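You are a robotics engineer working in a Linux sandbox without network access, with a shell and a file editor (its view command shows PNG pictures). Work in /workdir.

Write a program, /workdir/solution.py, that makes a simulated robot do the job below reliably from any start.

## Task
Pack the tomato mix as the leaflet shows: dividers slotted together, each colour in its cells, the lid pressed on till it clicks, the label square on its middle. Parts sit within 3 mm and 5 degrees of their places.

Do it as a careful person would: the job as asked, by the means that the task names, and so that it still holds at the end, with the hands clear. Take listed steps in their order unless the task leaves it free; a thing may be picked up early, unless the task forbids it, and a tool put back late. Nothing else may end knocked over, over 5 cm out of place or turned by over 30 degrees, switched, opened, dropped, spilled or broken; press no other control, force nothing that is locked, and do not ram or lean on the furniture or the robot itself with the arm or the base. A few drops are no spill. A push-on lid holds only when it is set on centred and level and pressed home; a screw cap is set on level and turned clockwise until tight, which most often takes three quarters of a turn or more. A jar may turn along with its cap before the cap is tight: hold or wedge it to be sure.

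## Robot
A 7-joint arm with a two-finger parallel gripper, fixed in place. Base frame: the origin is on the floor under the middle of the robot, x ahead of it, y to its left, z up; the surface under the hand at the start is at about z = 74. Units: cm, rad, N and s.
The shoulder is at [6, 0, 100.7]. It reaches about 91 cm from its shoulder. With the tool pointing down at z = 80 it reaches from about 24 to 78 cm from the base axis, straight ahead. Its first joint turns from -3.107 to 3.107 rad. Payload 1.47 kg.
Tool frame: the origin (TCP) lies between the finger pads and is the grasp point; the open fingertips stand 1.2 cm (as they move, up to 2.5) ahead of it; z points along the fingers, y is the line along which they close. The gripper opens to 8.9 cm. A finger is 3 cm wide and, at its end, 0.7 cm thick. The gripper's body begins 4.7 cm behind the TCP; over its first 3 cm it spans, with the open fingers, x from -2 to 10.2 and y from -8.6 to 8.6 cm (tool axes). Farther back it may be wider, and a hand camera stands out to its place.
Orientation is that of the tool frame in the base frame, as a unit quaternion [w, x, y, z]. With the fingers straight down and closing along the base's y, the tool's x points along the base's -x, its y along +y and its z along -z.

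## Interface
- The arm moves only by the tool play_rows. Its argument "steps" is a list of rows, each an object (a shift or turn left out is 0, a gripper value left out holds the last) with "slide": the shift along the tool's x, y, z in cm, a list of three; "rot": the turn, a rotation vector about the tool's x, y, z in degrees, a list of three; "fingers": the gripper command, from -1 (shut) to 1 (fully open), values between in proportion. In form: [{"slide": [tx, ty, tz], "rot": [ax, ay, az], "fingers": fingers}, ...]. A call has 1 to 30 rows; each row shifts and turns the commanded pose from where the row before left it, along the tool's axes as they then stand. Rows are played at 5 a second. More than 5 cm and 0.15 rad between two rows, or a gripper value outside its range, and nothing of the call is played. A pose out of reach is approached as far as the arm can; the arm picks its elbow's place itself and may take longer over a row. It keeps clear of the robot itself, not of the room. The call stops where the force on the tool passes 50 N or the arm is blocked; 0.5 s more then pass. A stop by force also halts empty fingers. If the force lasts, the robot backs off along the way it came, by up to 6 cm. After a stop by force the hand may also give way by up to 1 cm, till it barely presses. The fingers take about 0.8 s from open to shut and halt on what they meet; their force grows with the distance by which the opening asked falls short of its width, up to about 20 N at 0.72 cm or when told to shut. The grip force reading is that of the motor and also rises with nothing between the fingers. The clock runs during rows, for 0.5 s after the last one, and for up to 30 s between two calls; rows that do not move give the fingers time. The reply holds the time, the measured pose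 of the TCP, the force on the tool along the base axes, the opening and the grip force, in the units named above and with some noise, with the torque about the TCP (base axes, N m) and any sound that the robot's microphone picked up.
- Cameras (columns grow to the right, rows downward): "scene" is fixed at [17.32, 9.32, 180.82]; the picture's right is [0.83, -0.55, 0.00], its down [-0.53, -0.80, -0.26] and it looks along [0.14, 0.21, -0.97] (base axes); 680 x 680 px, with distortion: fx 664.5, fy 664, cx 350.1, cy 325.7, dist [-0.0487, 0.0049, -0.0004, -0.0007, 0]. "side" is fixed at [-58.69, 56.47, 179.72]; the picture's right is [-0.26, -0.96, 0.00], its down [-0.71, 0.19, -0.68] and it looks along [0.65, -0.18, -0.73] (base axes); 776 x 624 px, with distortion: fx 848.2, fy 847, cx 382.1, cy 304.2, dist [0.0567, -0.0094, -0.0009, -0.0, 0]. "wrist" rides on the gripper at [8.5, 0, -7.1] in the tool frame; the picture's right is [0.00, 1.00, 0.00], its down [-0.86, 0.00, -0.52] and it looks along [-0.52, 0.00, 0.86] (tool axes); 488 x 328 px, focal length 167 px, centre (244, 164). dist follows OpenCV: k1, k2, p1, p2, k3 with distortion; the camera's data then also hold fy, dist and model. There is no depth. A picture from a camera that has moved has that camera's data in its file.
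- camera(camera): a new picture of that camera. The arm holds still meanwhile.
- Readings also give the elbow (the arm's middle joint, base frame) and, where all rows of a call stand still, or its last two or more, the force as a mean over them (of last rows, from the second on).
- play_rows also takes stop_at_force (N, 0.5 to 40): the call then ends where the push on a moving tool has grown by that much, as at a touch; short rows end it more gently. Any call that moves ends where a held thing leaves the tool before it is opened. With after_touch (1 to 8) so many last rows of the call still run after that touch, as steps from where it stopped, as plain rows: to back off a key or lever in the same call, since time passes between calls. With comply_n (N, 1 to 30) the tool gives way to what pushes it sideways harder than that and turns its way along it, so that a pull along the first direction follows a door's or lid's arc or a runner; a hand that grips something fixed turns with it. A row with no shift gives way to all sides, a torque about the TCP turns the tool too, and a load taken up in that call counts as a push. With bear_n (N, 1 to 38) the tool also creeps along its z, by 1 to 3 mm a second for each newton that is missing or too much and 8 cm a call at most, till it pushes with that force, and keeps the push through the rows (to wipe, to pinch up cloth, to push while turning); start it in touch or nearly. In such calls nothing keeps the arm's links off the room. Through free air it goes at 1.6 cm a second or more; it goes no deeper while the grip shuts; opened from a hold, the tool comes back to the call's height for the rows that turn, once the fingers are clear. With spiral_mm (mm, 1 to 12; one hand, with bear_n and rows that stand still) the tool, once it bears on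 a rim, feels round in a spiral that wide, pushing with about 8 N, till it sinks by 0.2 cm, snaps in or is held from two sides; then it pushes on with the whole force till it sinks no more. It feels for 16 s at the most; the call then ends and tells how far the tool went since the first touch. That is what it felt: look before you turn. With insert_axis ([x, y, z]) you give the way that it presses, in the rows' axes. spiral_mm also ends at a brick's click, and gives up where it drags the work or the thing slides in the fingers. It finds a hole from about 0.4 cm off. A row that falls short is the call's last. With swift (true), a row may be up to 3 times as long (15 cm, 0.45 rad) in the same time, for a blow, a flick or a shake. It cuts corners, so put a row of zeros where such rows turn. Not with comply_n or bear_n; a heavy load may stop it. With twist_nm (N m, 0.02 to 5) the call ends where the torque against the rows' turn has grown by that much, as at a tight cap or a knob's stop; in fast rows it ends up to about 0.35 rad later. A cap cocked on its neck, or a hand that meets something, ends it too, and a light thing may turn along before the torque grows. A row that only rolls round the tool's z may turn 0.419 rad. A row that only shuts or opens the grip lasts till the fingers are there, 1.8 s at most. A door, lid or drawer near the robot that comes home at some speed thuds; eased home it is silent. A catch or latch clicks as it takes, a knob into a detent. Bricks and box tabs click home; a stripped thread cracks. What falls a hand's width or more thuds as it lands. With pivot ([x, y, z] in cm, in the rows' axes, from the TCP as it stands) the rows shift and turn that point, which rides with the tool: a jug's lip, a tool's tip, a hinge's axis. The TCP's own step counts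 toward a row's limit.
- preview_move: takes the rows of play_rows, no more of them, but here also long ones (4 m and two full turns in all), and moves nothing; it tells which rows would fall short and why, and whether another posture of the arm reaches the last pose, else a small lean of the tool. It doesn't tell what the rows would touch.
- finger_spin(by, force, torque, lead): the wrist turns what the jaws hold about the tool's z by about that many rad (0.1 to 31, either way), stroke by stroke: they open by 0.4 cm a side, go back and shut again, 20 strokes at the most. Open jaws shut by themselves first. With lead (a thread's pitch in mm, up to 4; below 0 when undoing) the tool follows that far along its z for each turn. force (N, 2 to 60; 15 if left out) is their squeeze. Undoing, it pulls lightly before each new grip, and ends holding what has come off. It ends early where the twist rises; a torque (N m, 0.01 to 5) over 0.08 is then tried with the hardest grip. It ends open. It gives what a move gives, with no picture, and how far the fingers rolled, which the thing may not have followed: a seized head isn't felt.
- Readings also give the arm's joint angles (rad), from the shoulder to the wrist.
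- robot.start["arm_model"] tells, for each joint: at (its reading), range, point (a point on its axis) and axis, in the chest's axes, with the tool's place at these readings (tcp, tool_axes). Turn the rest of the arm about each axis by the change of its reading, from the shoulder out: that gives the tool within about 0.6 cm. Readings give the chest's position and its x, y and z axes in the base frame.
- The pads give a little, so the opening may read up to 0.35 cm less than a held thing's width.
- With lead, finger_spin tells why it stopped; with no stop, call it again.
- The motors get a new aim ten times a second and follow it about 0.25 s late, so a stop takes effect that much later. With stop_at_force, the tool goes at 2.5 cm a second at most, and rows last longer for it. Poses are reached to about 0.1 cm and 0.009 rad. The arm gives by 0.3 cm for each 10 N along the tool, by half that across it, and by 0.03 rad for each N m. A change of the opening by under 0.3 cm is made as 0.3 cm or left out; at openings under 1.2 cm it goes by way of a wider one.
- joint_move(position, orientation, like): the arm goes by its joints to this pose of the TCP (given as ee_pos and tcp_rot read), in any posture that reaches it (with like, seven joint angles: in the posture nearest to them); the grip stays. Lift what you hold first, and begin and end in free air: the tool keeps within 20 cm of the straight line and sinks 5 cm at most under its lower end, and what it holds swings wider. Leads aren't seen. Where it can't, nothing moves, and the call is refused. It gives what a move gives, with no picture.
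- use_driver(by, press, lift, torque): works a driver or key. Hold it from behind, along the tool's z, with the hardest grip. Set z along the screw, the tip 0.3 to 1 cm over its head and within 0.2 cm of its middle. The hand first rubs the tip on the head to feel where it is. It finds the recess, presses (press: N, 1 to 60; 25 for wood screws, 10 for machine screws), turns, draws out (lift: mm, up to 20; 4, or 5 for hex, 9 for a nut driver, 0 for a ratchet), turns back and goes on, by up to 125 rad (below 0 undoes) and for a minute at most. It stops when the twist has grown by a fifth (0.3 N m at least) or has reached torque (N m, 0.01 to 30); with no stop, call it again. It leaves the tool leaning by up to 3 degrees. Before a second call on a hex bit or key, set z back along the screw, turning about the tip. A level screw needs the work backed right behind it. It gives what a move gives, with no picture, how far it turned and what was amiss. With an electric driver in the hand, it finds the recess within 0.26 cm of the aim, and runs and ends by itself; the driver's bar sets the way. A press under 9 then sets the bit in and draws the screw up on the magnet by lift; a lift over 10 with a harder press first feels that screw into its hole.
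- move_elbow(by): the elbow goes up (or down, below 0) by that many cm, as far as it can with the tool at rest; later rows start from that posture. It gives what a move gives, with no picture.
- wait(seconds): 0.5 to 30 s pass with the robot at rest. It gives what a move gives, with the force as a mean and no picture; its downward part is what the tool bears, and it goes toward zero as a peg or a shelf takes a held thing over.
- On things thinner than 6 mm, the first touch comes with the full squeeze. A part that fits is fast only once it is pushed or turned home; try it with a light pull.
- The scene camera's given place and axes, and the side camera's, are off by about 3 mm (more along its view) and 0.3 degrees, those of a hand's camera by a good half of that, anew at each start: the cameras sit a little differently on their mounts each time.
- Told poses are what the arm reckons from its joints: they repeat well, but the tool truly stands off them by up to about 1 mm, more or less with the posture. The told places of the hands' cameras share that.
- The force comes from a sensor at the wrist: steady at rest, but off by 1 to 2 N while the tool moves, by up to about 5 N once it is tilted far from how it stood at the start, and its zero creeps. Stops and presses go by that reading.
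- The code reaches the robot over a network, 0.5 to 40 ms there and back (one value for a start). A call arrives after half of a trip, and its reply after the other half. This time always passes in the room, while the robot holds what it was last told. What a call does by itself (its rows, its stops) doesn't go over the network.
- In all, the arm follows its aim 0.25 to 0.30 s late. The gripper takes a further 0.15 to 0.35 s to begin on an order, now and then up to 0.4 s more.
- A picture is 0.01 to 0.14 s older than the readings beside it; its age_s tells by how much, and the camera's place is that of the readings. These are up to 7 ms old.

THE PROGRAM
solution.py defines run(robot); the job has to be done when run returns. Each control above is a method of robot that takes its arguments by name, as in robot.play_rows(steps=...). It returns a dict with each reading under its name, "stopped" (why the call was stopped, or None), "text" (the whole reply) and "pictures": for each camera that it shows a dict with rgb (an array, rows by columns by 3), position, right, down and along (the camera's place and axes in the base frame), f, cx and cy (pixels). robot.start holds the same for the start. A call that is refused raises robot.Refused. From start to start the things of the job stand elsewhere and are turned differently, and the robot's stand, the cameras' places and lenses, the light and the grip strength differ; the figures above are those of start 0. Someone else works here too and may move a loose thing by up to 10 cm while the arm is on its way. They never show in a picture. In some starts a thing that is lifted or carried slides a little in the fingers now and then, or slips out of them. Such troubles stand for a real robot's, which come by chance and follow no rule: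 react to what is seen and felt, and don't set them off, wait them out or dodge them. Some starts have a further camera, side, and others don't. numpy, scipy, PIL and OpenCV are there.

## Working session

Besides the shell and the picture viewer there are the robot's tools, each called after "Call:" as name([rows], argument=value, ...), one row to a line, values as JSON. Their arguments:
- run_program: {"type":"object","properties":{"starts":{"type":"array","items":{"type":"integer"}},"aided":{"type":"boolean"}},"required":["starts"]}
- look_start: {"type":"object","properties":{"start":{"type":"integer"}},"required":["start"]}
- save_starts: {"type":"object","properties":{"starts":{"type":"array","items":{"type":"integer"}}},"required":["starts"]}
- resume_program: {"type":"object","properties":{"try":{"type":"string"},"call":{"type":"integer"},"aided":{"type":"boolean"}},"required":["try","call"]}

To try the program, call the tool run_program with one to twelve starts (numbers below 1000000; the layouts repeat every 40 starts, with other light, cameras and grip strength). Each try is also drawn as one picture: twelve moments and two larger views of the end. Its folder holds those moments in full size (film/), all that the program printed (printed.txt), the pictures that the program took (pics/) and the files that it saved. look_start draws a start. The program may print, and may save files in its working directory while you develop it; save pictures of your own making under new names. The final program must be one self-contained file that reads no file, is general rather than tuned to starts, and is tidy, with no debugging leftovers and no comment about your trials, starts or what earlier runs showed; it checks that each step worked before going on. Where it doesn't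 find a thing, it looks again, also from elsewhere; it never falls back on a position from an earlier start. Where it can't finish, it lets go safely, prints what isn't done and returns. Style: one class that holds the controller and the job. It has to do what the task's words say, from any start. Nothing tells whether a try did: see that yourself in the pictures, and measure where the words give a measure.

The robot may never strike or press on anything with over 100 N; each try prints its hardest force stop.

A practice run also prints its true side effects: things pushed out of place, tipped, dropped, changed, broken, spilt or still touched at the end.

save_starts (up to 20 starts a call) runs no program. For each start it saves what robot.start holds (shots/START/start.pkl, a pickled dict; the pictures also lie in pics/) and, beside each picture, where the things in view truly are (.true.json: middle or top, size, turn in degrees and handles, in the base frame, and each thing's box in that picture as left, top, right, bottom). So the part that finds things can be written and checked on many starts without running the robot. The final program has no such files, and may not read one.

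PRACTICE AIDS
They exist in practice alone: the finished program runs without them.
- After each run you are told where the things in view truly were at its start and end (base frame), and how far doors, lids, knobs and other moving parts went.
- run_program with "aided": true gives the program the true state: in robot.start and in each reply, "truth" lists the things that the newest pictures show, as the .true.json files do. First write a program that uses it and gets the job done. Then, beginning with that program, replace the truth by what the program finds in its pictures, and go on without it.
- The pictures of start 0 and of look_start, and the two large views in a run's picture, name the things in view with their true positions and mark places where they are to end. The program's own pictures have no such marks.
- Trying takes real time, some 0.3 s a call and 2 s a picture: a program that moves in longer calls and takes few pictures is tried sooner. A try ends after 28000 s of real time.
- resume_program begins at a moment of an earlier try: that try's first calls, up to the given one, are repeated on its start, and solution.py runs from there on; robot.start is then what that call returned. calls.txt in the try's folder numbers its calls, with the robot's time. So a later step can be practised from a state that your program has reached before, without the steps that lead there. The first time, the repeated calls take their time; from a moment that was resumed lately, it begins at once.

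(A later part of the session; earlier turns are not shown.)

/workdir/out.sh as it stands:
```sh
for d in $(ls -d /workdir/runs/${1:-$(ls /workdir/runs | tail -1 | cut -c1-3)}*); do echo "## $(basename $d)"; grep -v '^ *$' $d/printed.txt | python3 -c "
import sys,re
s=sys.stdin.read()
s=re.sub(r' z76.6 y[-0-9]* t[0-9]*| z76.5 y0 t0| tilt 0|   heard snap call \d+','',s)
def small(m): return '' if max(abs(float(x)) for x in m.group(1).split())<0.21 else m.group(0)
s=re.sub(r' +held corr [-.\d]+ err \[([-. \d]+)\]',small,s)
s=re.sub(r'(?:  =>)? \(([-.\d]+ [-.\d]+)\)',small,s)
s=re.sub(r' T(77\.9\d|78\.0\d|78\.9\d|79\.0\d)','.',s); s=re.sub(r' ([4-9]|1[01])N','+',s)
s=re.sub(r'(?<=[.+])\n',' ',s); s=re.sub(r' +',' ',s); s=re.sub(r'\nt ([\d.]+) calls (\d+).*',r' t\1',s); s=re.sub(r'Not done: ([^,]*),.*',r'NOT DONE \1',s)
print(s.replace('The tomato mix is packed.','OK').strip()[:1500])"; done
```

Call:
run_program(starts=[57,58,59,60,61,62,63,64,65,66,67,72], aided=true)

```text
start 57: the program ran to its end; ended at 470 s after 346 calls; force stops 0; side effects: none; picture: runs/065_start57/film.png
truly, at the start (base frame, cm): long divider middle [68.1, 14.9, 76.1], turned -31.0 degrees; short divider middle [61.9, 4.6, 76.1], turned -31.0 degrees; short divider middle [64.0, 8.0, 76.1], turned -31.0 degrees; short divider middle [66.0, 11.5, 76.1], turned -31.0 degrees; cocktail tomato middle [30.4, 46.3, 76.0], turned -137.0 degrees; cocktail tomato middle [35.7, 60.6, 76.0], turned -90.0 degrees; cocktail tomato middle [20.8, 46.6, 76.0], turned -43.0 degrees; cocktail tomato middle [35.4, 51.0, 76.0], turned 4.0 degrees; cocktail tomato middle [40.3, 55.6, 76.0], turned 51.0 degrees; cocktail tomato middle [25.8, 51.3, 76.0], turned 98.0 degrees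; cocktail tomato middle [30.7, 56.0, 76.0], turned 145.0 degrees; cocktail tomato middle [25.5, 41.7, 76.0], turned -168.0 degrees; tomato label middle [10.6, 59.4, 81.0], turned -38.0 degrees; domed lid middle [79.7, 25.4, 75.0], turned -37.0 degrees; divider rack middle [65.0, 9.7, 74.7], turned -31.0 degrees; cell punnet middle [48.1, 37.5, 76.6], turned -45.0 degrees
truly, at the end (base frame, cm): long divider middle [48.3, 37.4, 76.5], turned -45.0 degrees; short divider middle [48.3, 37.5, 76.5], turned 45.0 degrees; short divider middle [44.9, 40.9, 76.5], turned 45.0 degrees; short divider middle [51.7, 34.0, 76.5], turned 45.0 degrees; cocktail tomato middle [41.5, 40.7, 76.6], turned -154.0 degrees; cocktail tomato middle [55.3, 33.9, 76.6], turned -94.0 degrees; cocktail tomato middle [45.0, 44.2, 76.6], turned -65.0 degrees; cocktail tomato middle [51.7, 30.6, 76.6], turned -12.0 degrees; cocktail tomato middle [48.3, 34.0, 76.6], turned 44.0 degrees; cocktail tomato middle [48.3, 40.9, 76.6], turned 78.0 degrees; cocktail tomato middle [51.8, 37.5, 76.6], turned 114.0 degrees; cocktail tomato middle [45.0, 37.4, 76.6], turned 173.0 degrees; tomato label middle [48.4, 37.6, 80.0], turned -45.0 degrees; domed lid middle [48.3, 37.5, 79.0], turned -45.0 degrees; cell punnet middle [48.3, 37.5, 76.6], turned -45.0 degrees; pulp tray middle [30.6, 51.1, 74.7], turned -47.0 degrees
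r 57 lean 0 w 6.8 True 22N o5.21   held corr 0.00 err [0.16 0.04 0.02] tilt 0   held corr 0.00 err [ 0.15 -0.03  0.07] tilt 0 T78.11   heard snap call 291

   label skew 0 pitch 30 [ 1.   0.1  0.8  2.4 -1.8  0.8  0.8] [0.08 0.1  0.1 ] bent [0.27 0.11] true [0.17 0.47] punnet [ 0.03 -0.01] true [-0.04 -0.03] seen [0.01 0.24]  => label (-0.00 0.14 z80.0 y0 t0) lid (0.00 0.00 z79.0 y0 t0)
The tomato mix is packed.
t 469.6 calls 346 [0, 43, 67, 91, 115, 133, 151, 169, 187, 205, 223, 241, 259, 293]

start 58: the program ran to its end; ended at 521 s after 383 calls; force stops 0; side effects: none; picture: runs/065_start58/film.png
truly, at the start (base frame, cm): long divider middle [62.3, 18.2, 76.1], turned -48.0 degrees; short divider middle [53.4, 10.2, 76.1], turned -48.0 degrees; short divider middle [56.4, 12.9, 76.1], turned -48.0 degrees; short divider middle [59.3, 15.5, 76.1], turned -48.0 degrees; cocktail tomato middle [31.1, 49.1, 76.0], turned -129.0 degrees; cocktail tomato middle [34.5, 64.0, 76.0], turned -82.0 degrees; cocktail tomato middle [21.5, 48.2, 76.0], turned -35.0 degrees; cocktail tomato middle [35.4, 54.4, 76.0], turned 12.0 degrees; cocktail tomato middle [39.7, 59.6, 76.0], turned 59.0 degrees; cocktail tomato middle [25.8, 53.5, 76.0], turned 106.0 degrees; cocktail tomato middle [30.1, 58.7, 76.0], turned 153.0 degrees; cocktail tomato middle [26.7, 43.9, 76.0], turned -160.0 degrees; tomato label middle [27.6, 70.8, 81.0], turned -39.0 degrees; domed lid middle [85.3, 31.7, 75.0], turned -92.0 degrees; divider rack middle [57.9, 14.2, 74.7], turned -48.0 degrees
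truly, at the end (base frame, cm): long divider middle [48.2, 37.5, 76.5], turned -45.0 degrees; short divider middle [44.8, 40.9, 76.5], turned 45.0 degrees; short divider middle [48.2, 37.5, 76.5], turned 45.0 degrees; short divider middle [51.7, 34.1, 76.5], turned 45.0 degrees; cocktail tomato middle [41.4, 40.7, 76.6], turned -145.0 degrees; cocktail tomato middle [54.9, 34.1, 76.6], turned -96.0 degrees; cocktail tomato middle [44.8, 44.1, 76.6], turned -64.0 degrees; cocktail tomato middle [51.6, 30.6, 76.6], turned -4.0 degrees; cocktail tomato middle [48.1, 34.1, 76.6], turned 49.0 degrees; cocktail tomato middle [48.2, 40.8, 76.6], turned 82.0 degrees; cocktail tomato middle [51.6, 37.5, 76.6], turned 123.0 degrees; cocktail tomato middle [44.9, 37.5, 76.6], turned -177.0 degrees; tomato label middle [48.2, 37.7, 80.0], turned -46.0 degrees; domed lid middle [48.2, 37.5, 79.0], turned 135.0 degrees; cell punnet middle [48.2, 37.5, 76.6], turned -45.0 degrees; pulp tray middle [30.6, 53.9, 74.7], turned -39.0 degrees
an 0 w 6.8 True 17N o5.20   held corr 0.00 err [-0.01  0.07 -0.09] tilt 0   held corr 0.00 err [-0.05 -0.03 -0.01] tilt 0 T77.99   heard snap call 321

   label skew 0 pitch 20 [ 1.6  0.7 -0.   1.9  0.9 -0.9 -2. ] [-0.01 -0.02  0.1 ] bent [0.07 0.06] true [0.11 0.54] punnet [-0.01  0.03] true [0.04 0.04] seen [-0.06  0.16]  => label (-0.14 0.14 z80.0 y-1 t0) lid (0.00 0.00 z79.0 y0 t0)
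The tomato mix is packed.
t 520.5 calls 382 [0, 43, 67, 91, 115, 133, 151, 169, 187, 205, 223, 241, 259, 323]

start 59: the program ran to its end; ended at 460 s after 337 calls; force stops 0; side effects: none; picture: runs/065_start59/film.png
truly, at the start (base frame, cm): long divider middle [46.0, -28.0, 76.1], turned -95.0 degrees; short divider middle [34.0, -27.0, 76.1], turned -95.0 degrees; short divider middle [38.0, -27.3, 76.1], turned -95.0 degrees; short divider middle [42.0, -27.7, 76.1], turned -95.0 degrees; cocktail tomato middle [38.1, 21.8, 76.0], turned -177.0 degrees; cocktail tomato middle [51.3, 29.4, 76.0], turned -130.0 degrees; cocktail tomato middle [30.9, 28.2, 76.0], turned -83.0 degrees; cocktail tomato middle [44.9, 22.2, 76.0], turned -36.0 degrees; cocktail tomato middle [51.7, 22.6, 76.0], turned 11.0 degrees; cocktail tomato middle [37.7, 28.6, 76.0], turned 58.0 degrees; cocktail tomato middle [44.5, 29.0, 76.0], turned 105.0 degrees; cocktail tomato middle [31.3, 21.4, 76.0], turned 152.0 degrees; tomato label middle [45.7, 39.7, 81.0], turned -59.0 degrees; domed lid middle [56.1, -23.9, 75.0], turned -88.0 degrees; pulp tray middle [41.3, 25.4, 74.7], turned -87.0 degrees; narrow label dispenser middle [50.6, 42.6, 77.6], turned -59.0 degrees
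truly, at the end (base frame, cm): long divider middle [45.7, 2.6, 76.5], turned 90.0 degrees; short divider middle [45.6, -2.3, 76.5], turned 0.0 degrees; short divider middle [45.6, 2.5, 76.5], turned 0.0 degrees; short divider middle [45.7, 7.4, 76.5], turned 0.0 degrees; cocktail tomato middle [43.1, 9.6, 76.6], turned 143.0 degrees; cocktail tomato middle [48.0, -4.8, 76.6], turned -163.0 degrees; cocktail tomato middle [48.0, 9.7, 76.6], turned -133.0 degrees; cocktail tomato middle [43.1, -4.6, 76.6], turned -69.0 degrees; cocktail tomato middle [43.2, 0.2, 76.6], turned -14.0 degrees; cocktail tomato middle [48.2, 4.8, 76.6], turned 15.0 degrees; cocktail tomato middle [48.0, 0.2, 76.6], turned 74.0 degrees; cocktail tomato middle [43.2, 4.9, 76.6], turned 107.0 degrees; tomato label middle [45.8, 2.5, 80.0], turned -90.0 degrees; domed lid middle [45.6, 2.5, 79.0], turned 90.0 degrees; cell punnet middle [45.6, 2.5, 76.6], turned -90.0 degrees; pulp tray middle [41.3, 25.4, 74.7], turned -87.0 degrees
lean 0 w 6.8 True 6N o4.76   held corr 0.00 err [ 0.15 -0.02 -0.  ] tilt 0   held corr 0.00 err [ 0.07  0.04 -0.01] tilt 0 T77.98   heard snap call 278

   label skew 0 pitch 20 [ 1.1  0.4 -0.   2.7  0.6 -1.2 -1.6] [ 0.03 -0.05  0.1 ] bent [-0.01  0.13] true [-0.1   0.57] punnet [0.04 0.03] true [0.   0.07] seen [0.01 0.25]  => label (-0.00 0.20 z80.0 y0 t0) lid (0.00 0.00 z79.0 y0 t0)
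The tomato mix is packed.
t 460.2 calls 335 [0, 43, 67, 91, 115, 133, 151, 169, 187, 205, 223, 241, 259, 280]

start 60: the program ran to its end; ended at 514 s after 362 calls; force stops 0; side effects: none; picture: runs/065_start60/film.png
truly, at the start (base frame, cm): long divider middle [54.3, 20.1, 76.1], turned -56.0 degrees; short divider middle [44.4, 13.4, 76.1], turned -56.0 degrees; short divider middle [47.7, 15.6, 76.1], turned -56.0 degrees; short divider middle [51.0, 17.9, 76.1], turned -56.0 degrees; cocktail tomato middle [17.9, 55.2, 76.0], turned -143.0 degrees; cocktail tomato middle [24.7, 68.8, 76.0], turned -96.0 degrees; cocktail tomato middle [8.4, 56.6, 76.0], turned -49.0 degrees; cocktail tomato middle [23.3, 59.3, 76.0], turned -2.0 degrees; cocktail tomato middle [28.8, 63.4, 76.0], turned 45.0 degrees; cocktail tomato middle [13.8, 60.7, 76.0], turned 92.0 degrees; cocktail tomato middle [19.3, 64.7, 76.0], turned 139.0 degrees; cocktail tomato middle [12.4, 51.1, 76.0], turned -174.0 degrees; tomato label middle [6.4, 71.0, 81.0], turned -53.0 degrees; domed lid middle [79.2, 35.2, 75.0], turned 39.0 degrees; pulp tray middle [18.6, 60.0, 74.7], turned -53.0 degrees; narrow label dispenser middle [10.9, 74.4, 77.6], turned -53.0 degrees
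truly, at the end (base frame, cm): long divider middle [37.5, 41.2, 76.5], turned 135.0 degrees; short divider middle [34.0, 44.6, 76.5], turned 45.0 degrees; short divider middle [37.5, 41.2, 76.5], turned 45.0 degrees; short divider middle [40.9, 37.8, 76.5], turned 45.0 degrees; cocktail tomato middle [30.7, 44.4, 76.6], turned -170.0 degrees; cocktail tomato middle [44.2, 37.8, 76.6], turned -129.0 degrees; cocktail tomato middle [34.1, 47.8, 76.6], turned -95.0 degrees; cocktail tomato middle [40.9, 34.3, 76.6], turned -26.0 degrees; cocktail tomato middle [37.4, 37.8, 76.6], turned 18.0 degrees; cocktail tomato middle [37.5, 44.4, 76.6], turned 51.0 degrees; cocktail tomato middle [40.9, 41.3, 76.6], turned 107.0 degrees; cocktail tomato middle [34.1, 41.2, 76.6], turned 153.0 degrees; tomato label middle [37.3, 41.1, 80.0], turned -45.0 degrees; domed lid middle [37.5, 41.2, 79.0], turned 135.0 degrees; cell punnet middle [37.5, 41.2, 76.6], turned -45.0 degrees; divider rack middle [49.3, 16.7, 74.7], turned -56.0 degrees
an 0 w 6.8 True 28N o5.20   held corr 0.00 err [-0.06 -0.03  0.09] tilt 0   held corr 0.00 err [ 0.02 -0.03  0.06] tilt 0 T78.07   heard snap call 307

   label skew 0 pitch 20 [ 1.4  0.8  0.8  1.7 -1.9  1.5  0.7] [ 0.01 -0.07  0.1 ] bent [0.07 0.11] true [0.03 0.6 ] punnet [0.02 0.03] true [-0.04  0.11] seen [-0.04  0.17]  => label (-0.07 -0.21 z80.0 y0 t0) lid (0.00 0.00 z79.0 y0 t0)
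The tomato mix is packed.
t 514.2 calls 362 [0, 43, 67, 91, 115, 133, 151, 169, 187, 205, 223, 241, 259, 309]

start 61: the program ran to its end; ended at 455 s after 332 calls; force stops 0; side effects: none; picture: runs/065_start61/film.png
truly, at the start (base frame, cm): long divider middle [43.6, -32.7, 76.1], turned -112.0 degrees; short divider middle [32.5, -28.2, 76.1], turned -112.0 degrees; short divider middle [36.2, -29.7, 76.1], turned -112.0 degrees; short divider middle [39.9, -31.2, 76.1], turned -112.0 degrees; cocktail tomato middle [39.7, 20.1, 76.0], turned -178.0 degrees; cocktail tomato middle [53.1, 27.3, 76.0], turned -131.0 degrees; cocktail tomato middle [32.7, 26.7, 76.0], turned -84.0 degrees; cocktail tomato middle [46.5, 20.3, 76.0], turned -37.0 degrees; cocktail tomato middle [53.3, 20.5, 76.0], turned 10.0 degrees; cocktail tomato middle [39.5, 26.9, 76.0], turned 57.0 degrees; cocktail tomato middle [46.3, 27.1, 76.0], turned 104.0 degrees; cocktail tomato middle [32.9, 19.9, 76.0], turned 151.0 degrees; tomato label middle [39.0, 41.9, 81.0], turned -118.0 degrees; domed lid middle [65.5, -35.6, 75.0], turned 175.0 degrees; divider rack middle [38.1, -30.5, 74.7], turned -112.0 degrees; cell punnet middle [45.5, -2.5, 76.6], turned -90.0 degrees
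truly, at the end (base frame, cm): long divider middle [45.7, -2.4, 76.5], turned -90.0 degrees; short divider middle [45.7, -7.2, 76.5], turned 0.0 degrees; short divider middle [45.7, -2.4, 76.5], turned 0.0 degrees; short divider middle [45.7, 2.5, 76.5], turned 0.0 degrees; cocktail tomato middle [43.2, 4.8, 76.6], turned 146.0 degrees; cocktail tomato middle [47.9, -9.5, 76.6], turned -162.0 degrees; cocktail tomato middle [47.9, 4.7, 76.6], turned -131.0 degrees; cocktail tomato middle [43.1, -9.4, 76.6], turned -68.0 degrees; cocktail tomato middle [43.2, -4.7, 76.6], turned -12.0 degrees; cocktail tomato middle [48.0, 0.0, 76.6], turned 18.0 degrees; cocktail tomato middle [48.0, -4.7, 76.6], turned 77.0 degrees; cocktail tomato middle [43.2, 0.0, 76.6], turned 108.0 degrees; tomato label middle [45.6, -2.4, 80.0], turned -90.0 degrees; domed lid middle [45.6, -2.4, 79.0], turned 90.0 degrees; cell punnet middle [45.6, -2.4, 76.6], turned -90.0 degrees; pulp tray middle [43.0, 23.6, 74.7], turned -88.0 degrees
ean 0 w 6.8 True 3N o4.61   held corr 0.00 err [-0.02  0.1   0.1 ] tilt 0   held corr 0.00 err [-0.03 -0.06  0.09] tilt 0 T78.01   heard snap call 277

   label skew 0 pitch 20 [ 1.5  0.6 -0.   1.7 -1.   1.6  0.8] [-0.05 -0.08  0.1 ] bent [0.04 0.11] true [0.2  0.62] punnet [-0.08  0.09] true [-0.    0.12] seen [-0.09  0.16]  => label (0.00 0.00 z80.0 y0 t0) lid (0.00 0.00 z79.0 y0 t0)
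The tomato mix is packed.
t 455.0 calls 332 [0, 43, 67, 91, 115, 133, 151, 169, 187, 205, 223, 241, 259, 279]

start 62: the program ran to its end; ended at 453 s after 332 calls; force stops 0; side effects: none; picture: runs/065_start62/film.png
truly, at the start (base frame, cm): long divider middle [52.2, 20.5, 76.1], turned -46.0 degrees; short divider middle [43.6, 12.1, 76.1], turned -46.0 degrees; short divider middle [46.5, 14.9, 76.1], turned -46.0 degrees; short divider middle [49.3, 17.7, 76.1], turned -46.0 degrees; cocktail tomato middle [16.4, 51.6, 76.0], turned -131.0 degrees; cocktail tomato middle [20.1, 66.3, 76.0], turned -84.0 degrees; cocktail tomato middle [6.8, 50.9, 76.0], turned -37.0 degrees; cocktail tomato middle [20.8, 56.7, 76.0], turned 10.0 degrees; cocktail tomato middle [25.3, 61.9, 76.0], turned 57.0 degrees; cocktail tomato middle [11.2, 56.0, 76.0], turned 104.0 degrees; cocktail tomato middle [15.7, 61.2, 76.0], turned 151.0 degrees; cocktail tomato middle [11.9, 46.4, 76.0], turned -162.0 degrees; tomato label middle [20.3, 76.0, 81.0], turned -46.0 degrees; domed lid middle [55.7, 46.5, 75.0], turned -55.0 degrees; pulp tray middle [16.0, 56.4, 74.7], turned -41.0 degrees; cell punnet middle [37.5, 41.0, 76.6], turned -45.0 degrees
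truly, at the end (base frame, cm): long divider middle [37.5, 41.3, 76.5], turned 135.0 degrees; short divider middle [34.0, 44.7, 76.5], turned 45.0 degrees; short divider middle [37.5, 41.2, 76.5], turned 45.0 degrees; short divider middle [40.9, 37.8, 76.5], turned 45.0 degrees; cocktail tomato middle [30.6, 44.7, 76.6], turned -167.0 degrees; cocktail tomato middle [44.1, 37.7, 76.6], turned -117.0 degrees; cocktail tomato middle [33.9, 47.8, 76.6], turned -81.0 degrees; cocktail tomato middle [40.8, 34.4, 76.6], turned -24.0 degrees; cocktail tomato middle [37.4, 37.8, 76.6], turned 30.0 degrees; cocktail tomato middle [37.5, 44.7, 76.6], turned 65.0 degrees; cocktail tomato middle [40.8, 41.1, 76.6], turned 119.0 degrees; cocktail tomato middle [34.0, 41.2, 76.6], turned 158.0 degrees; tomato label middle [37.5, 41.2, 80.0], turned -45.0 degrees; domed lid middle [37.5, 41.2, 79.0], turned -45.0 degrees; cell punnet middle [37.5, 41.2, 76.6], turned -45.0 degrees; pulp tray middle [16.0, 56.4, 74.7], turned -41.0 degrees
)
   lid r 68 lean 0 w 6.8 True 6N o4.61   held corr 0.00 err [0.1  0.06 0.04] tilt 0   held corr 0.00 err [0.11 0.02 0.07] tilt 0 T77.98   heard snap call 277

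   label skew 0 pitch 20 [ 1.6  0.6 -0.   1.7 -1.8  0.8  0.7] [0.05 0.13 0.1 ] bent [0.08 0.19] true [0.11 0.55] punnet [0.01 0.09] true [0.04 0.05] seen [0.02 0.09]  => label (0.00 0.00 z80.0 y0 t0) lid (0.00 0.00 z79.0 y0 t0)
The tomato mix is packed.
t 452.9 calls 332 [0, 43, 67, 91, 115, 133, 151, 169, 187, 205, 223, 241, 259, 279]

start 63: the program ran to its end; ended at 435 s after 332 calls; force stops 0; side effects: none; picture: runs/065_start63/film.png
truly, at the start (base frame, cm): long divider middle [69.1, 14.6, 76.1], turned -60.0 degrees; short divider middle [58.7, 8.6, 76.1], turned -60.0 degrees; short divider middle [62.2, 10.6, 76.1], turned -60.0 degrees; short divider middle [65.7, 12.6, 76.1], turned -60.0 degrees; cocktail tomato middle [30.7, 47.3, 76.0], turned -134.0 degrees; cocktail tomato middle [35.2, 61.8, 76.0], turned -87.0 degrees; cocktail tomato middle [21.1, 47.1, 76.0], turned -40.0 degrees; cocktail tomato middle [35.4, 52.2, 76.0], turned 7.0 degrees; cocktail tomato middle [40.1, 57.0, 76.0], turned 54.0 degrees; cocktail tomato middle [25.8, 52.0, 76.0], turned 101.0 degrees; cocktail tomato middle [30.5, 56.9, 76.0], turned 148.0 degrees; cocktail tomato middle [26.0, 42.4, 76.0], turned -165.0 degrees; tomato label middle [15.7, 57.8, 81.0], turned -30.0 degrees; domed lid middle [68.7, 32.9, 75.0], turned 134.0 degrees; divider rack middle [63.9, 11.6, 74.7], turned -60.0 degrees; cell punnet middle [44.5, 33.9, 76.6], turned -45.0 degrees
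truly, at the end (base frame, cm): long divider middle [44.6, 34.0, 76.5], turned -45.0 degrees; short divider middle [41.2, 37.4, 76.5], turned 45.0 degrees; short divider middle [44.7, 34.0, 76.5], turned 45.0 degrees; short divider middle [48.1, 30.6, 76.5], turned 45.0 degrees; cocktail tomato middle [38.0, 37.3, 76.6], turned -151.0 degrees; cocktail tomato middle [51.3, 30.5, 76.6], turned -103.0 degrees; cocktail tomato middle [41.3, 40.6, 76.6], turned -60.0 degrees; cocktail tomato middle [48.1, 27.2, 76.6], turned -1.0 degrees; cocktail tomato middle [44.7, 30.6, 76.6], turned 46.0 degrees; cocktail tomato middle [44.7, 37.3, 76.6], turned 85.0 degrees; cocktail tomato middle [48.0, 34.0, 76.6], turned 123.0 degrees; cocktail tomato middle [41.3, 34.0, 76.6], turned 177.0 degrees; tomato label middle [44.7, 34.1, 80.0], turned -46.0 degrees; domed lid middle [44.7, 34.0, 79.0], turned 135.0 degrees; cell punnet middle [44.7, 34.0, 76.6], turned -45.0 degrees; pulp tray middle [30.6, 52.1, 74.7], turned -44.0 degrees
ean 0 w 6.8 True 5N o4.64   held corr 0.00 err [-0.2   0.06  0.1 ] tilt 0   held corr 0.00 err [-0.15 -0.03  0.01] tilt 0 T78.03   heard snap call 277

   label skew 0 pitch 20 [ 1.6  0.  -0.   2.5 -2.3  0.8  1.1] [-0.05 -0.06  0.1 ] bent [0.19 0.14] true [0.19 0.6 ] punnet [0.11 0.04] true [ 0.13 -0.04] seen [-0.02  0.22]  => label (-0.07 0.07 z80.0 y-1 t0) lid (0.00 0.00 z79.0 y0 t0)
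The tomato mix is packed.
t 434.8 calls 332 [0, 43, 67, 91, 115, 133, 151, 169, 187, 205, 223, 241, 259, 279]

start 64: the program ran to its end; ended at 440 s after 332 calls; force stops 0; side effects: none; picture: runs/065_start64/film.png
truly, at the start (base frame, cm): long divider middle [56.0, 12.0, 76.1], turned -42.0 degrees; short divider middle [47.9, 3.0, 76.1], turned -42.0 degrees; short divider middle [50.6, 6.0, 76.1], turned -42.0 degrees; short divider middle [53.3, 9.0, 76.1], turned -42.0 degrees; cocktail tomato middle [22.5, 39.5, 76.0], turned -141.0 degrees; cocktail tomato middle [28.7, 53.4, 76.0], turned -94.0 degrees; cocktail tomato middle [12.9, 40.4, 76.0], turned -47.0 degrees; cocktail tomato middle [27.8, 43.8, 76.0], turned 0.0 degrees; cocktail tomato middle [33.0, 48.1, 76.0], turned 47.0 degrees; cocktail tomato middle [18.2, 44.7, 76.0], turned 94.0 degrees; cocktail tomato middle [23.5, 49.1, 76.0], turned 141.0 degrees; cocktail tomato middle [17.3, 35.2, 76.0], turned -172.0 degrees; tomato label middle [7.8, 52.8, 81.0], turned -23.0 degrees; domed lid middle [63.4, 25.3, 75.0], turned -136.0 degrees; cell punnet middle [41.0, 30.4, 76.6], turned -45.0 degrees; divider rack middle [52.0, 7.5, 74.7], turned -42.0 degrees
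truly, at the end (base frame, cm): long divider middle [41.2, 30.5, 76.5], turned -45.0 degrees; short divider middle [37.7, 33.9, 76.5], turned 45.0 degrees; short divider middle [41.2, 30.5, 76.5], turned 45.0 degrees; short divider middle [44.6, 27.0, 76.5], turned 45.0 degrees; cocktail tomato middle [34.3, 33.8, 76.6], turned -168.0 degrees; cocktail tomato middle [48.0, 26.9, 76.6], turned -115.0 degrees; cocktail tomato middle [37.9, 37.2, 76.6], turned -82.0 degrees; cocktail tomato middle [44.5, 23.6, 76.6], turned -22.0 degrees; cocktail tomato middle [41.1, 26.9, 76.6], turned 33.0 degrees; cocktail tomato middle [41.2, 33.8, 76.6], turned 64.0 degrees; cocktail tomato middle [44.8, 30.5, 76.6], turned 120.0 degrees; cocktail tomato middle [37.8, 30.5, 76.6], turned 158.0 degrees; tomato label middle [41.2, 30.4, 80.0], turned -45.0 degrees; domed lid middle [41.2, 30.5, 79.0], turned 135.0 degrees; cell punnet middle [41.2, 30.5, 76.6], turned -45.0 degrees; pulp tray middle [23.0, 44.3, 74.7], turned -51.0 degrees
an 0 w 6.8 True 6N o4.61   held corr 0.00 err [ 0.08 -0.06  0.09] tilt 0   held corr 0.00 err [-0.01  0.07  0.07] tilt 0 T78.07   heard snap call 277

   label skew 0 pitch 30 [ 2.1 -0.2 -0.4  2.7 -2.1  0.6  0.9] [-0.04  0.02  0.1 ] bent [ 0.05 -0.02] true [-0.05  0.44] punnet [0.06 0.01] true [-0.05  0.02] seen [0.05 0.11]  => label (0.07 -0.07 z80.0 y0 t0) lid (0.00 0.00 z79.0 y0 t0)
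The tomato mix is packed.
t 440.3 calls 332 [0, 43, 67, 91, 115, 133, 151, 169, 187, 205, 223, 241, 259, 279]

start 65: the program ran to its end; ended at 490 s after 353 calls; force stops 0; side effects: none; picture: runs/065_start65/film.png
truly, at the start (base frame, cm): long divider middle [61.6, 25.8, 76.1], turned -58.0 degrees; short divider middle [51.4, 19.4, 76.1], turned -58.0 degrees; short divider middle [54.8, 21.5, 76.1], turned -58.0 degrees; short divider middle [58.2, 23.6, 76.1], turned -58.0 degrees; cocktail tomato middle [26.6, 56.5, 76.0], turned -136.0 degrees; cocktail tomato middle [31.6, 70.9, 76.0], turned -89.0 degrees; cocktail tomato middle [17.0, 56.6, 76.0], turned -42.0 degrees; cocktail tomato middle [31.5, 61.2, 76.0], turned 5.0 degrees; cocktail tomato middle [36.4, 66.0, 76.0], turned 52.0 degrees; cocktail tomato middle [21.9, 61.4, 76.0], turned 99.0 degrees; cocktail tomato middle [26.7, 66.1, 76.0], turned 146.0 degrees; cocktail tomato middle [21.7, 51.8, 76.0], turned -167.0 degrees; tomato label middle [13.2, 69.9, 81.0], turned -23.0 degrees; domed lid middle [70.2, 33.3, 75.0], turned 131.0 degrees; pulp tray middle [26.7, 61.3, 74.7], turned -46.0 degrees; narrow label dispenser middle [15.4, 75.1, 77.6], turned -23.0 degrees
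truly, at the end (base frame, cm): long divider middle [44.7, 48.1, 76.5], turned 135.0 degrees; short divider middle [41.3, 51.6, 76.5], turned 45.0 degrees; short divider middle [44.7, 48.2, 76.5], turned 45.0 degrees; short divider middle [48.2, 44.7, 76.5], turned 45.0 degrees; cocktail tomato middle [37.9, 51.5, 76.6], turned -164.0 degrees; cocktail tomato middle [51.4, 44.7, 76.6], turned -113.0 degrees; cocktail tomato middle [41.3, 54.9, 76.6], turned -75.0 degrees; cocktail tomato middle [48.0, 41.3, 76.6], turned -20.0 degrees; cocktail tomato middle [44.9, 44.9, 76.6], turned 33.0 degrees; cocktail tomato middle [44.7, 51.4, 76.6], turned 70.0 degrees; cocktail tomato middle [48.2, 48.3, 76.6], turned 115.0 degrees; cocktail tomato middle [41.4, 48.2, 76.6], turned 163.0 degrees; tomato label middle [44.8, 48.1, 80.0], turned -45.0 degrees; domed lid middle [44.7, 48.1, 79.0], turned -45.0 degrees; cell punnet middle [44.7, 48.1, 76.6], turned -45.0 degrees; pulp tray middle [26.7, 61.3, 74.7], turned -46.0 degrees
0.07  0.    0.1 ] tilt 0   held corr 0.95 err [ 0.74 -0.01  0.51] tilt 0 T78.75 T78.73 T78.75 T78.74 T78.75 T78.73 T78.62 T78.56   heard snap call 298

   label skew 0 pitch 20 [ 1.4  0.7  0.4  2.1  0.7 -1.1 -2. ] [-0.04 -0.03  0.1 ] bent [-0.09  0.06] true [-0.14  0.45] punnet [ 0.04 -0.03] true [0.   0.02] seen [0.06 0.15]  => label (0.07 0.07 z80.0 y0 t0) lid (0.00 0.00 z79.0 y0 t0)
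The tomato mix is packed.
t 489.9 calls 353 [0, 43, 67, 91, 115, 133, 151, 169, 187, 205, 223, 241, 259, 300]

start 66: the program ran to its end; ended at 465 s after 332 calls; force stops 0; side effects: none; picture: runs/065_start66/film.png
truly, at the start (base frame, cm): long divider middle [75.7, 21.5, 76.1], turned -65.0 degrees; short divider middle [64.8, 16.4, 76.1], turned -65.0 degrees; short divider middle [68.4, 18.1, 76.1], turned -65.0 degrees; short divider middle [72.0, 19.8, 76.1], turned -65.0 degrees; cocktail tomato middle [31.2, 53.6, 76.0], turned -136.0 degrees; cocktail tomato middle [36.3, 67.9, 76.0], turned -89.0 degrees; cocktail tomato middle [21.6, 53.8, 76.0], turned -42.0 degrees; cocktail tomato middle [36.1, 58.3, 76.0], turned 5.0 degrees; cocktail tomato middle [41.0, 63.0, 76.0], turned 52.0 degrees; cocktail tomato middle [26.5, 58.5, 76.0], turned 99.0 degrees; cocktail tomato middle [31.4, 63.2, 76.0], turned 146.0 degrees; cocktail tomato middle [26.3, 48.9, 76.0], turned -167.0 degrees; tomato label middle [7.3, 63.3, 81.0], turned -73.0 degrees; domed lid middle [61.6, 45.5, 75.0], turned 133.0 degrees; narrow label dispenser middle [12.7, 65.0, 77.6], turned -73.0 degrees; pulp tray middle [31.3, 58.4, 74.7], turned -46.0 degrees
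truly, at the end (base frame, cm): long divider middle [44.6, 41.1, 76.5], turned 135.0 degrees; short divider middle [41.2, 44.5, 76.5], turned 45.0 degrees; short divider middle [44.6, 41.1, 76.5], turned 45.0 degrees; short divider middle [48.1, 37.7, 76.5], turned 45.0 degrees; cocktail tomato middle [37.7, 44.3, 76.6], turned -156.0 degrees; cocktail tomato middle [51.4, 37.6, 76.6], turned -108.0 degrees; cocktail tomato middle [41.2, 47.8, 76.6], turned -68.0 degrees; cocktail tomato middle [48.2, 34.2, 76.6], turned -14.0 degrees; cocktail tomato middle [44.6, 37.6, 76.6], turned 38.0 degrees; cocktail tomato middle [44.6, 44.4, 76.6], turned 76.0 degrees; cocktail tomato middle [47.9, 41.0, 76.6], turned 118.0 degrees; cocktail tomato middle [41.3, 41.1, 76.6], turned 170.0 degrees; tomato label middle [44.6, 41.2, 80.0], turned -45.0 degrees; domed lid middle [44.6, 41.1, 79.0], turned -45.0 degrees; cell punnet middle [44.6, 41.1, 76.6], turned -45.0 degrees; pulp tray middle [31.3, 58.4, 74.7], turned -46.0 degrees
lean 10 w 6.8 True 4N o4.68   held corr 0.00 err [-0.02 -0.02  0.15] tilt 0   held corr 0.00 err [-0.08 -0.01  0.08] tilt 0 T78.08   heard snap call 277

   label skew 0 pitch 20 [ 1.5  0.9  0.8  1.5 -1.6  1.9  0.7] [0.   0.11 0.1 ] bent [0.11 0.02] true [-0.07  0.35] punnet [0.04 0.07] true [-0.07 -0.07] seen [-0.03  0.09]  => label (-0.07 0.07 z80.0 y0 t0) lid (0.00 0.00 z79.0 y0 t0)
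The tomato mix is packed.
t 465.1 calls 332 [0, 43, 67, 91, 115, 133, 151, 169, 187, 205, 223, 241, 259, 279]

start 67: the program ran to its end; ended at 451 s after 332 calls; force stops 0; side effects: none; picture: runs/065_start67/film.png
truly, at the start (base frame, cm): long divider middle [53.8, 20.8, 76.1], turned -42.0 degrees; short divider middle [45.9, 11.9, 76.1], turned -42.0 degrees; short divider middle [48.5, 14.8, 76.1], turned -42.0 degrees; short divider middle [51.2, 17.8, 76.1], turned -42.0 degrees; cocktail tomato middle [17.1, 58.8, 76.0], turned -137.0 degrees; cocktail tomato middle [22.5, 73.0, 76.0], turned -90.0 degrees; cocktail tomato middle [7.5, 59.2, 76.0], turned -43.0 degrees; cocktail tomato middle [22.1, 63.4, 76.0], turned 4.0 degrees; cocktail tomato middle [27.1, 68.0, 76.0], turned 51.0 degrees; cocktail tomato middle [12.5, 63.8, 76.0], turned 98.0 degrees; cocktail tomato middle [17.5, 68.4, 76.0], turned 145.0 degrees; cocktail tomato middle [12.1, 54.2, 76.0], turned -168.0 degrees; tomato label middle [7.3, 75.1, 81.0], turned -32.0 degrees; domed lid middle [70.5, 36.8, 75.0], turned -97.0 degrees; pulp tray middle [17.3, 63.6, 74.7], turned -47.0 degrees; narrow label dispenser middle [10.3, 79.9, 77.6], turned -32.0 degrees
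truly, at the end (base frame, cm): long divider middle [33.9, 44.8, 76.5], turned 135.0 degrees; short divider middle [37.4, 41.4, 76.5], turned 45.0 degrees; short divider middle [34.0, 44.7, 76.5], turned 45.0 degrees; short divider middle [30.5, 48.2, 76.5], turned 45.0 degrees; cocktail tomato middle [27.1, 48.0, 76.6], turned -172.0 degrees; cocktail tomato middle [40.3, 41.2, 76.6], turned -125.0 degrees; cocktail tomato middle [30.5, 51.5, 76.6], turned -89.0 degrees; cocktail tomato middle [37.1, 37.8, 76.6], turned -25.0 degrees; cocktail tomato middle [33.8, 41.3, 76.6], turned 22.0 degrees; cocktail tomato middle [33.9, 48.1, 76.6], turned 57.0 degrees; cocktail tomato middle [37.2, 44.7, 76.6], turned 112.0 degrees; cocktail tomato middle [30.7, 44.7, 76.6], turned 152.0 degrees; tomato label middle [34.1, 44.8, 80.0], turned -45.0 degrees; domed lid middle [33.9, 44.8, 79.0], turned -45.0 degrees; cell punnet middle [33.9, 44.8, 76.6], turned -45.0 degrees; pulp tray middle [17.3, 63.6, 74.7], turned -47.0 degrees
 r 74 lean 10 w 6.8 True 6N o4.61   held corr 0.00 err [0.01 0.03 0.04] tilt 0   held corr 0.00 err [-0.04  0.02 -0.04] tilt 0 T77.97   heard snap call 277

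   label skew 0 pitch 20 [ 1.4  0.6  0.4  1.9 -2.   0.9  0.8] [0.   0.01 0.1 ] bent [0.07 0.21] true [0.1  0.57] punnet [-0.01  0.07] true [ 0.04 -0.07] seen [0.12 0.17]  => label (0.14 0.14 z80.0 y0 t0) lid (0.00 0.00 z79.0 y0 t0)
The tomato mix is packed.
t 450.7 calls 332 [0, 43, 67, 91, 115, 133, 151, 169, 187, 205, 223, 241, 259, 279]

start 72: the program ran to its end; ended at 459 s after 333 calls; force stops 0; side effects: none; picture: runs/065_start72/film.png
truly, at the start (base frame, cm): long divider middle [65.0, 10.9, 76.1], turned -68.0 degrees; short divider middle [53.9, 6.4, 76.1], turned -68.0 degrees; short divider middle [57.6, 7.9, 76.1], turned -68.0 degrees; short divider middle [61.3, 9.4, 76.1], turned -68.0 degrees; cocktail tomato middle [36.7, 53.7, 76.0], turned -129.0 degrees; cocktail tomato middle [40.1, 68.5, 76.0], turned -82.0 degrees; cocktail tomato middle [27.2, 52.7, 76.0], turned -35.0 degrees; cocktail tomato middle [41.1, 59.0, 76.0], turned 12.0 degrees; cocktail tomato middle [45.4, 64.2, 76.0], turned 59.0 degrees; cocktail tomato middle [31.5, 58.0, 76.0], turned 106.0 degrees; cocktail tomato middle [35.8, 63.3, 76.0], turned 153.0 degrees; cocktail tomato middle [32.4, 48.4, 76.0], turned -160.0 degrees; tomato label middle [15.5, 66.9, 81.0], turned -54.0 degrees; domed lid middle [67.8, 25.1, 75.0], turned -44.0 degrees; cell punnet middle [44.5, 33.9, 76.6], turned -45.0 degrees; pulp tray middle [36.3, 58.5, 74.7], turned -39.0 degrees
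truly, at the end (base frame, cm): long divider middle [44.5, 34.2, 76.5], turned -45.0 degrees; short divider middle [41.1, 37.6, 76.5], turned 45.0 degrees; short divider middle [44.6, 34.2, 76.5], turned 45.0 degrees; short divider middle [48.0, 30.7, 76.5], turned 45.0 degrees; cocktail tomato middle [37.7, 37.4, 76.6], turned -143.0 degrees; cocktail tomato middle [51.3, 30.4, 76.6], turned -96.0 degrees; cocktail tomato middle [44.5, 30.6, 76.6], turned -63.0 degrees; cocktail tomato middle [47.9, 27.4, 76.6], turned 0.0 degrees; cocktail tomato middle [41.0, 40.6, 76.6], turned 46.0 degrees; cocktail tomato middle [44.6, 37.4, 76.6], turned 79.0 degrees; cocktail tomato middle [48.1, 34.3, 76.6], turned 127.0 degrees; cocktail tomato middle [41.1, 34.1, 76.6], turned -171.0 degrees; tomato label middle [44.6, 34.3, 80.0], turned -45.0 degrees; domed lid middle [44.6, 34.2, 79.0], turned -45.0 degrees; cell punnet middle [44.6, 34.2, 76.6], turned -45.0 degrees; pulp tray middle [36.3, 58.5, 74.7], turned -39.0 degrees
 67 lean 0 w 6.8 True 6N o4.60   held corr 0.00 err [0.19 0.01 0.08] tilt 0   held corr 0.00 err [0.17 0.04 0.02] tilt 0 T78.02   heard snap call 278

   label skew 0 pitch 20 [ 1.5  0.5  0.4  1.9 -1.7  1.2  0.8] [-0.06 -0.02  0.1 ] bent [0.11 0.01] true [0.04 0.42] punnet [ 0.07 -0.  ] true [ 0.04 -0.  ] seen [-0.04  0.22]  => label (-0.07 0.07 z80.0 y0 t0) lid (0.00 0.00 z79.0 y0 t0)
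The tomato mix is packed.
t 459.4 calls 333 [0, 43, 67, 91, 115, 133, 151, 169, 187, 205, 223, 241, 259, 280]
```

```bash
cd /workdir; sh out.sh 065 | cut -c1-700
```

```text
## 065_start57
.. .. .. .. ++++++++ (0.21 -0.02)
 lid r 78 lean 30 w 6.8 False+ o4.59 rest_lid touch 1.01 lid r 57 lean 0 w 6.8 True 22N o5.21 T78.11
 label skew 0 pitch 30 [ 1. 0.1 0.8 2.4 -1.8 0.8 0.8] [0.08 0.1 0.1 ] bent [0.27 0.11] true [0.17 0.47] punnet [ 0.03 -0.01] true [-0.04 -0.03] seen [0.01 0.24] => label (-0.00 0.14 z80.0 y0 t0) lid (0.00 0.00 z79.0 y0 t0)
OK t 469.6 calls 346 [0, 43, 67, 91, 115, 133, 151, 169, 187, 205, 223, 241, 259, 293]
## 065_start58
.. tilt 1.. .. => (-0.00 0.14 z76.5 y-1 t0)
.. + (0.06 -0.21)+++++++ lid r 85 lean 50 w 8.9 False+ o5.13 held corr 0.00 err [-0.23 0.57 0.58] tilt 1 rest_lid touch 1.98lid: it is not seen on the punnet
 MISHAP at call 277 log 45 [48. 37.4 91.6] [ 1.6 0.6 -1.1 1.7 0.6 1.2 -0.4]
 lid r 56 lean 1 w 6.8 True 16N o5.20 held corr 0.00 err [-0.26 -0.01 -0.17] tilt 1 rest_lid touch 0.85 lid r 57 lean 0 w 6.8 True 17N o5.20. label skew 0 pitch 20 [ 1.6 0.7 -0. 1.9 0.9 -0.9 -2. ] [-0.01 -0.02 0.1 ] bent [0.07 0.06] true [0.11 0.54] punnet [-0.01 0.03] true [0.04 0.04] seen [-0.06 0.16] => label (-0.14 0.14 z80.0 y-1 t0) lid (0.00 0.00 z79.0 y0 t0)
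OK t 520.5 calls 382 [0, 43, 67, 91, 115, 133, 151, 169, 187, 205, 223, 241, 259, 323]
## 065_start59
.. .. .. .. ++++++++ lid r 56 lean 0 w 6.8 True+ o4.76. label skew 0 pitch 20 [ 1.1 0.4 -0. 2.7 0.6 -1.2 -1.6] [ 0.03 -0.05 0.1 ] bent [-0.01 0.13] true [-0.1 0.57] punnet [0.04 0.03] true [0. 0.07] seen [0.01 0.25] => label (-0.00 0.20 z80.0 y0 t0) lid (0.00 0.00 z79.0 y0 t0)
OK t 460.2 calls 335 [0, 43, 67, 91, 115, 133, 151, 169, 187, 205, 223, 241, 259, 280]
## 065_start60
.. .. .. .. ++++++++ lid r 81 lean 30 w 6.8 Falselid: the fingers missed it
 MISHAP at call 267 log 43 [78.6 34.8 77.6] [ 0.2 1.2 0.5 1. -0.5 0.5 -0.1]
 lid r 81 lean 30 w 6.8 False+ o4.56 rest_lid touch 1.02 lid r 51 lean 0 w 6.8 True 28N o5.20. label skew 0 pitch 20 [ 1.4 0.8 0.8 1.7 -1.9 1.5 0.7] [ 0.01 -0.07 0.1 ] bent [0.07 0.11] true [0.03 0.6 ] punnet [0.02 0.03] true [-0.04 0.11] seen [-0.04 0.17] => label (-0.07 -0.21 z80.0 y0 t0) lid (0.00 0.00 z79.0 y0 t0)
OK t 514.2 calls 362 [0, 43, 67, 91, 115, 133, 151, 169, 187, 205, 223, 241, 259, 309]
## 065_start61
.. .. tilt 1.. .. ++++++++ lid r 69 lean 0 w 6.8 True 3N o4.61. label skew 0 pitch 20 [ 1.5 0.6 -0. 1.7 -1. 1.6 0.8] [-0.05 -0.08 0.1 ] bent [0.04 0.11] true [0.2 0.62] punnet [-0.08 0.09] true [-0. 0.12] seen [-0.09 0.16] => label (0.00 0.00 z80.0 y0 t0) lid (0.00 0.00 z79.0 y0 t0)
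OK t 455.0 calls 332 [0, 43, 67, 91, 115, 133, 151, 169, 187, 205, 223, 241, 259, 279]
## 065_start62
.. .. .. => (0.00 0.00 z76.5 y1 t0)
.. +++++ (0.14 -0.24)+++ (0.00 -0.24)
 lid r 68 lean 0 w 6.8 True+ o4.61. label skew 0 pitch 20 [ 1.6 0.6 -0. 1.7 -1.8 0.8 0.7] [0.05 0.13 0.1 ] bent [0.08 0.19] true [0.11 0.55] punnet [0.01 0.09] true [0.04 0.05] seen [0.02 0.09] => label (0.00 0.00 z80.0 y0 t0) lid (0.00 0.00 z79.0 y0 t0)
OK t 452.9 calls 332 [0, 43, 67, 91, 115, 133, 151, 169, 187, 205, 223, 241, 259, 279]
## 065_start63
held corr 0.03 err [-0.15 0.01 0.32] T78.34. .. .. .. ++++++ (0.07 -0.21)++ (-0.08 -0.29)
 lid r 71 lean 0 w 6.8 True+ o4.64. label skew 0 pitch 20 [ 1.6 0. -0. 2.5 -2.3 0.8 1.1] [-0.05 -0.06 0.1 ] bent [0.19 0.14] true [0.19 0.6 ] punnet [0.11 0.04] true [ 0.13 -0.04] seen [-0.02 0.22] => label (-0.07 0.07 z80.0 y-1 t0) lid (0.00 0.00 z79.0 y0 t0)
OK t 434.8 calls 332 [0, 43, 67, 91, 115, 133, 151, 169, 187, 205, 223, 241, 259, 279]
## 065_start64
.. .. .. .. ++++++++ (0.22 -0.04)
 lid r 63 lean 0 w 6.8 True+ o4.61. label skew 0 pitch 30 [ 2.1 -0.2 -0.4 2.7 -2.1 0.6 0.9] [-0.04 0.02 0.1 ] bent [ 0.05 -0.02] true [-0.05 0.44] punnet [0.06 0.01] true [-0.05 0.02] seen [0.05 0.11] => label (0.07 -0.07 z80.0 y0 t0) lid (0.00 0.00 z79.0 y0 t0)
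OK t 440.3 calls 332 [0, 43, 67, 91, 115, 133, 151, 169, 187, 205, 223, 241, 259, 279]
## 065_start65
T78.22. .. . T77.87
. T77.89
++++++++ (-0.10 -0.23)
 lid r 72 lean 10 w 6.8 True+ o4.68 held corr 0.95 err [ 0.74 -0.01 0.51] T78.75 T78.73 T78.75 T78.74 T78.75 T78.73 T78.62 T78.56
 label skew 0 pitch 20 [ 1.4 0.7 0.4 2.1 0.7 -1.1 -2. ] [-0.04 -0.03 0.1 ] bent [-0.09 0.06] true [-0.14 0.45] punnet [ 0.04 -0.03] true [0. 0.02] seen [0.06 0.15] => label (0.07 0.07 z80.0 y0 t0) lid (0.00 0.00 z79.0 y0 t0)
OK t 489.9 calls 353 [0, 43, 67, 91, 115, 133, 151, 169, 187, 205, 223, 241, 259, 300]
## 065_start66
tilt 1.. .. .. tilt 1.. +++++++ (0.07 -0.21)+ lid r 72 lean 10 w 6.8 True+ o4.68. label skew 0 pitch 20 [ 1.5 0.9 0.8 1.5 -1.6 1.9 0.7] [0. 0.11 0.1 ] bent [0.11 0.02] true [-0.07 0.35] punnet [0.04 0.07] true [-0.07 -0.07] seen [-0.03 0.09] => label (-0.07 0.07 z80.0 y0 t0) lid (0.00 0.00 z79.0 y0 t0)
OK t 465.1 calls 332 [0, 43, 67, 91, 115, 133, 151, 169, 187, 205, 223, 241, 259, 279]
## 065_start67
.. .. .. .. ++++++++ (-0.15 -0.36)
 lid r 74 lean 10 w 6.8 True+ o4.61. label skew 0 pitch 20 [ 1.4 0.6 0.4 1.9 -2. 0.9 0.8] [0. 0.01 0.1 ] bent [0.07 0.21] true [0.1 0.57] punnet [-0.01 0.07] true [ 0.04 -0.07] seen [0.12 0.17] => label (0.14 0.14 z80.0 y0 t0) lid (0.00 0.00 z79.0 y0 t0)
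OK t 450.7 calls 332 [0, 43, 67, 91, 115, 133, 151, 169, 187, 205, 223, 241, 259, 279]
## 065_start72
.. .. tilt 1.. => (0.07 0.07 z76.5 y1 t0)
 tilt 1.. => (0.08 0.01 z76.5 y1 t0)
+++++ (0.22 -0.28)+++ (0.24 -0.27)
 lid r 67 lean 0 w 6.8 True+ o4.60. label skew 0 pitch 20 [ 1.5 0.5 0.4 1.9 -1.7 1.2 0.8] [-0.06 -0.02 0.1 ] bent [0.11 0.01] true [0.04 0.42] punnet [ 0.07 -0. ] true [ 0.04 -0. ] seen [-0.04 0.22] => label (-0.07 0.07 z80.0 y0 t0) lid (0.00 0.00 z79.0 y0 t0)
OK t 459.4 calls 333 [0, 43, 67, 91, 115, 133, 151, 169, 187, 205, 223, 241, 259, 280]
```

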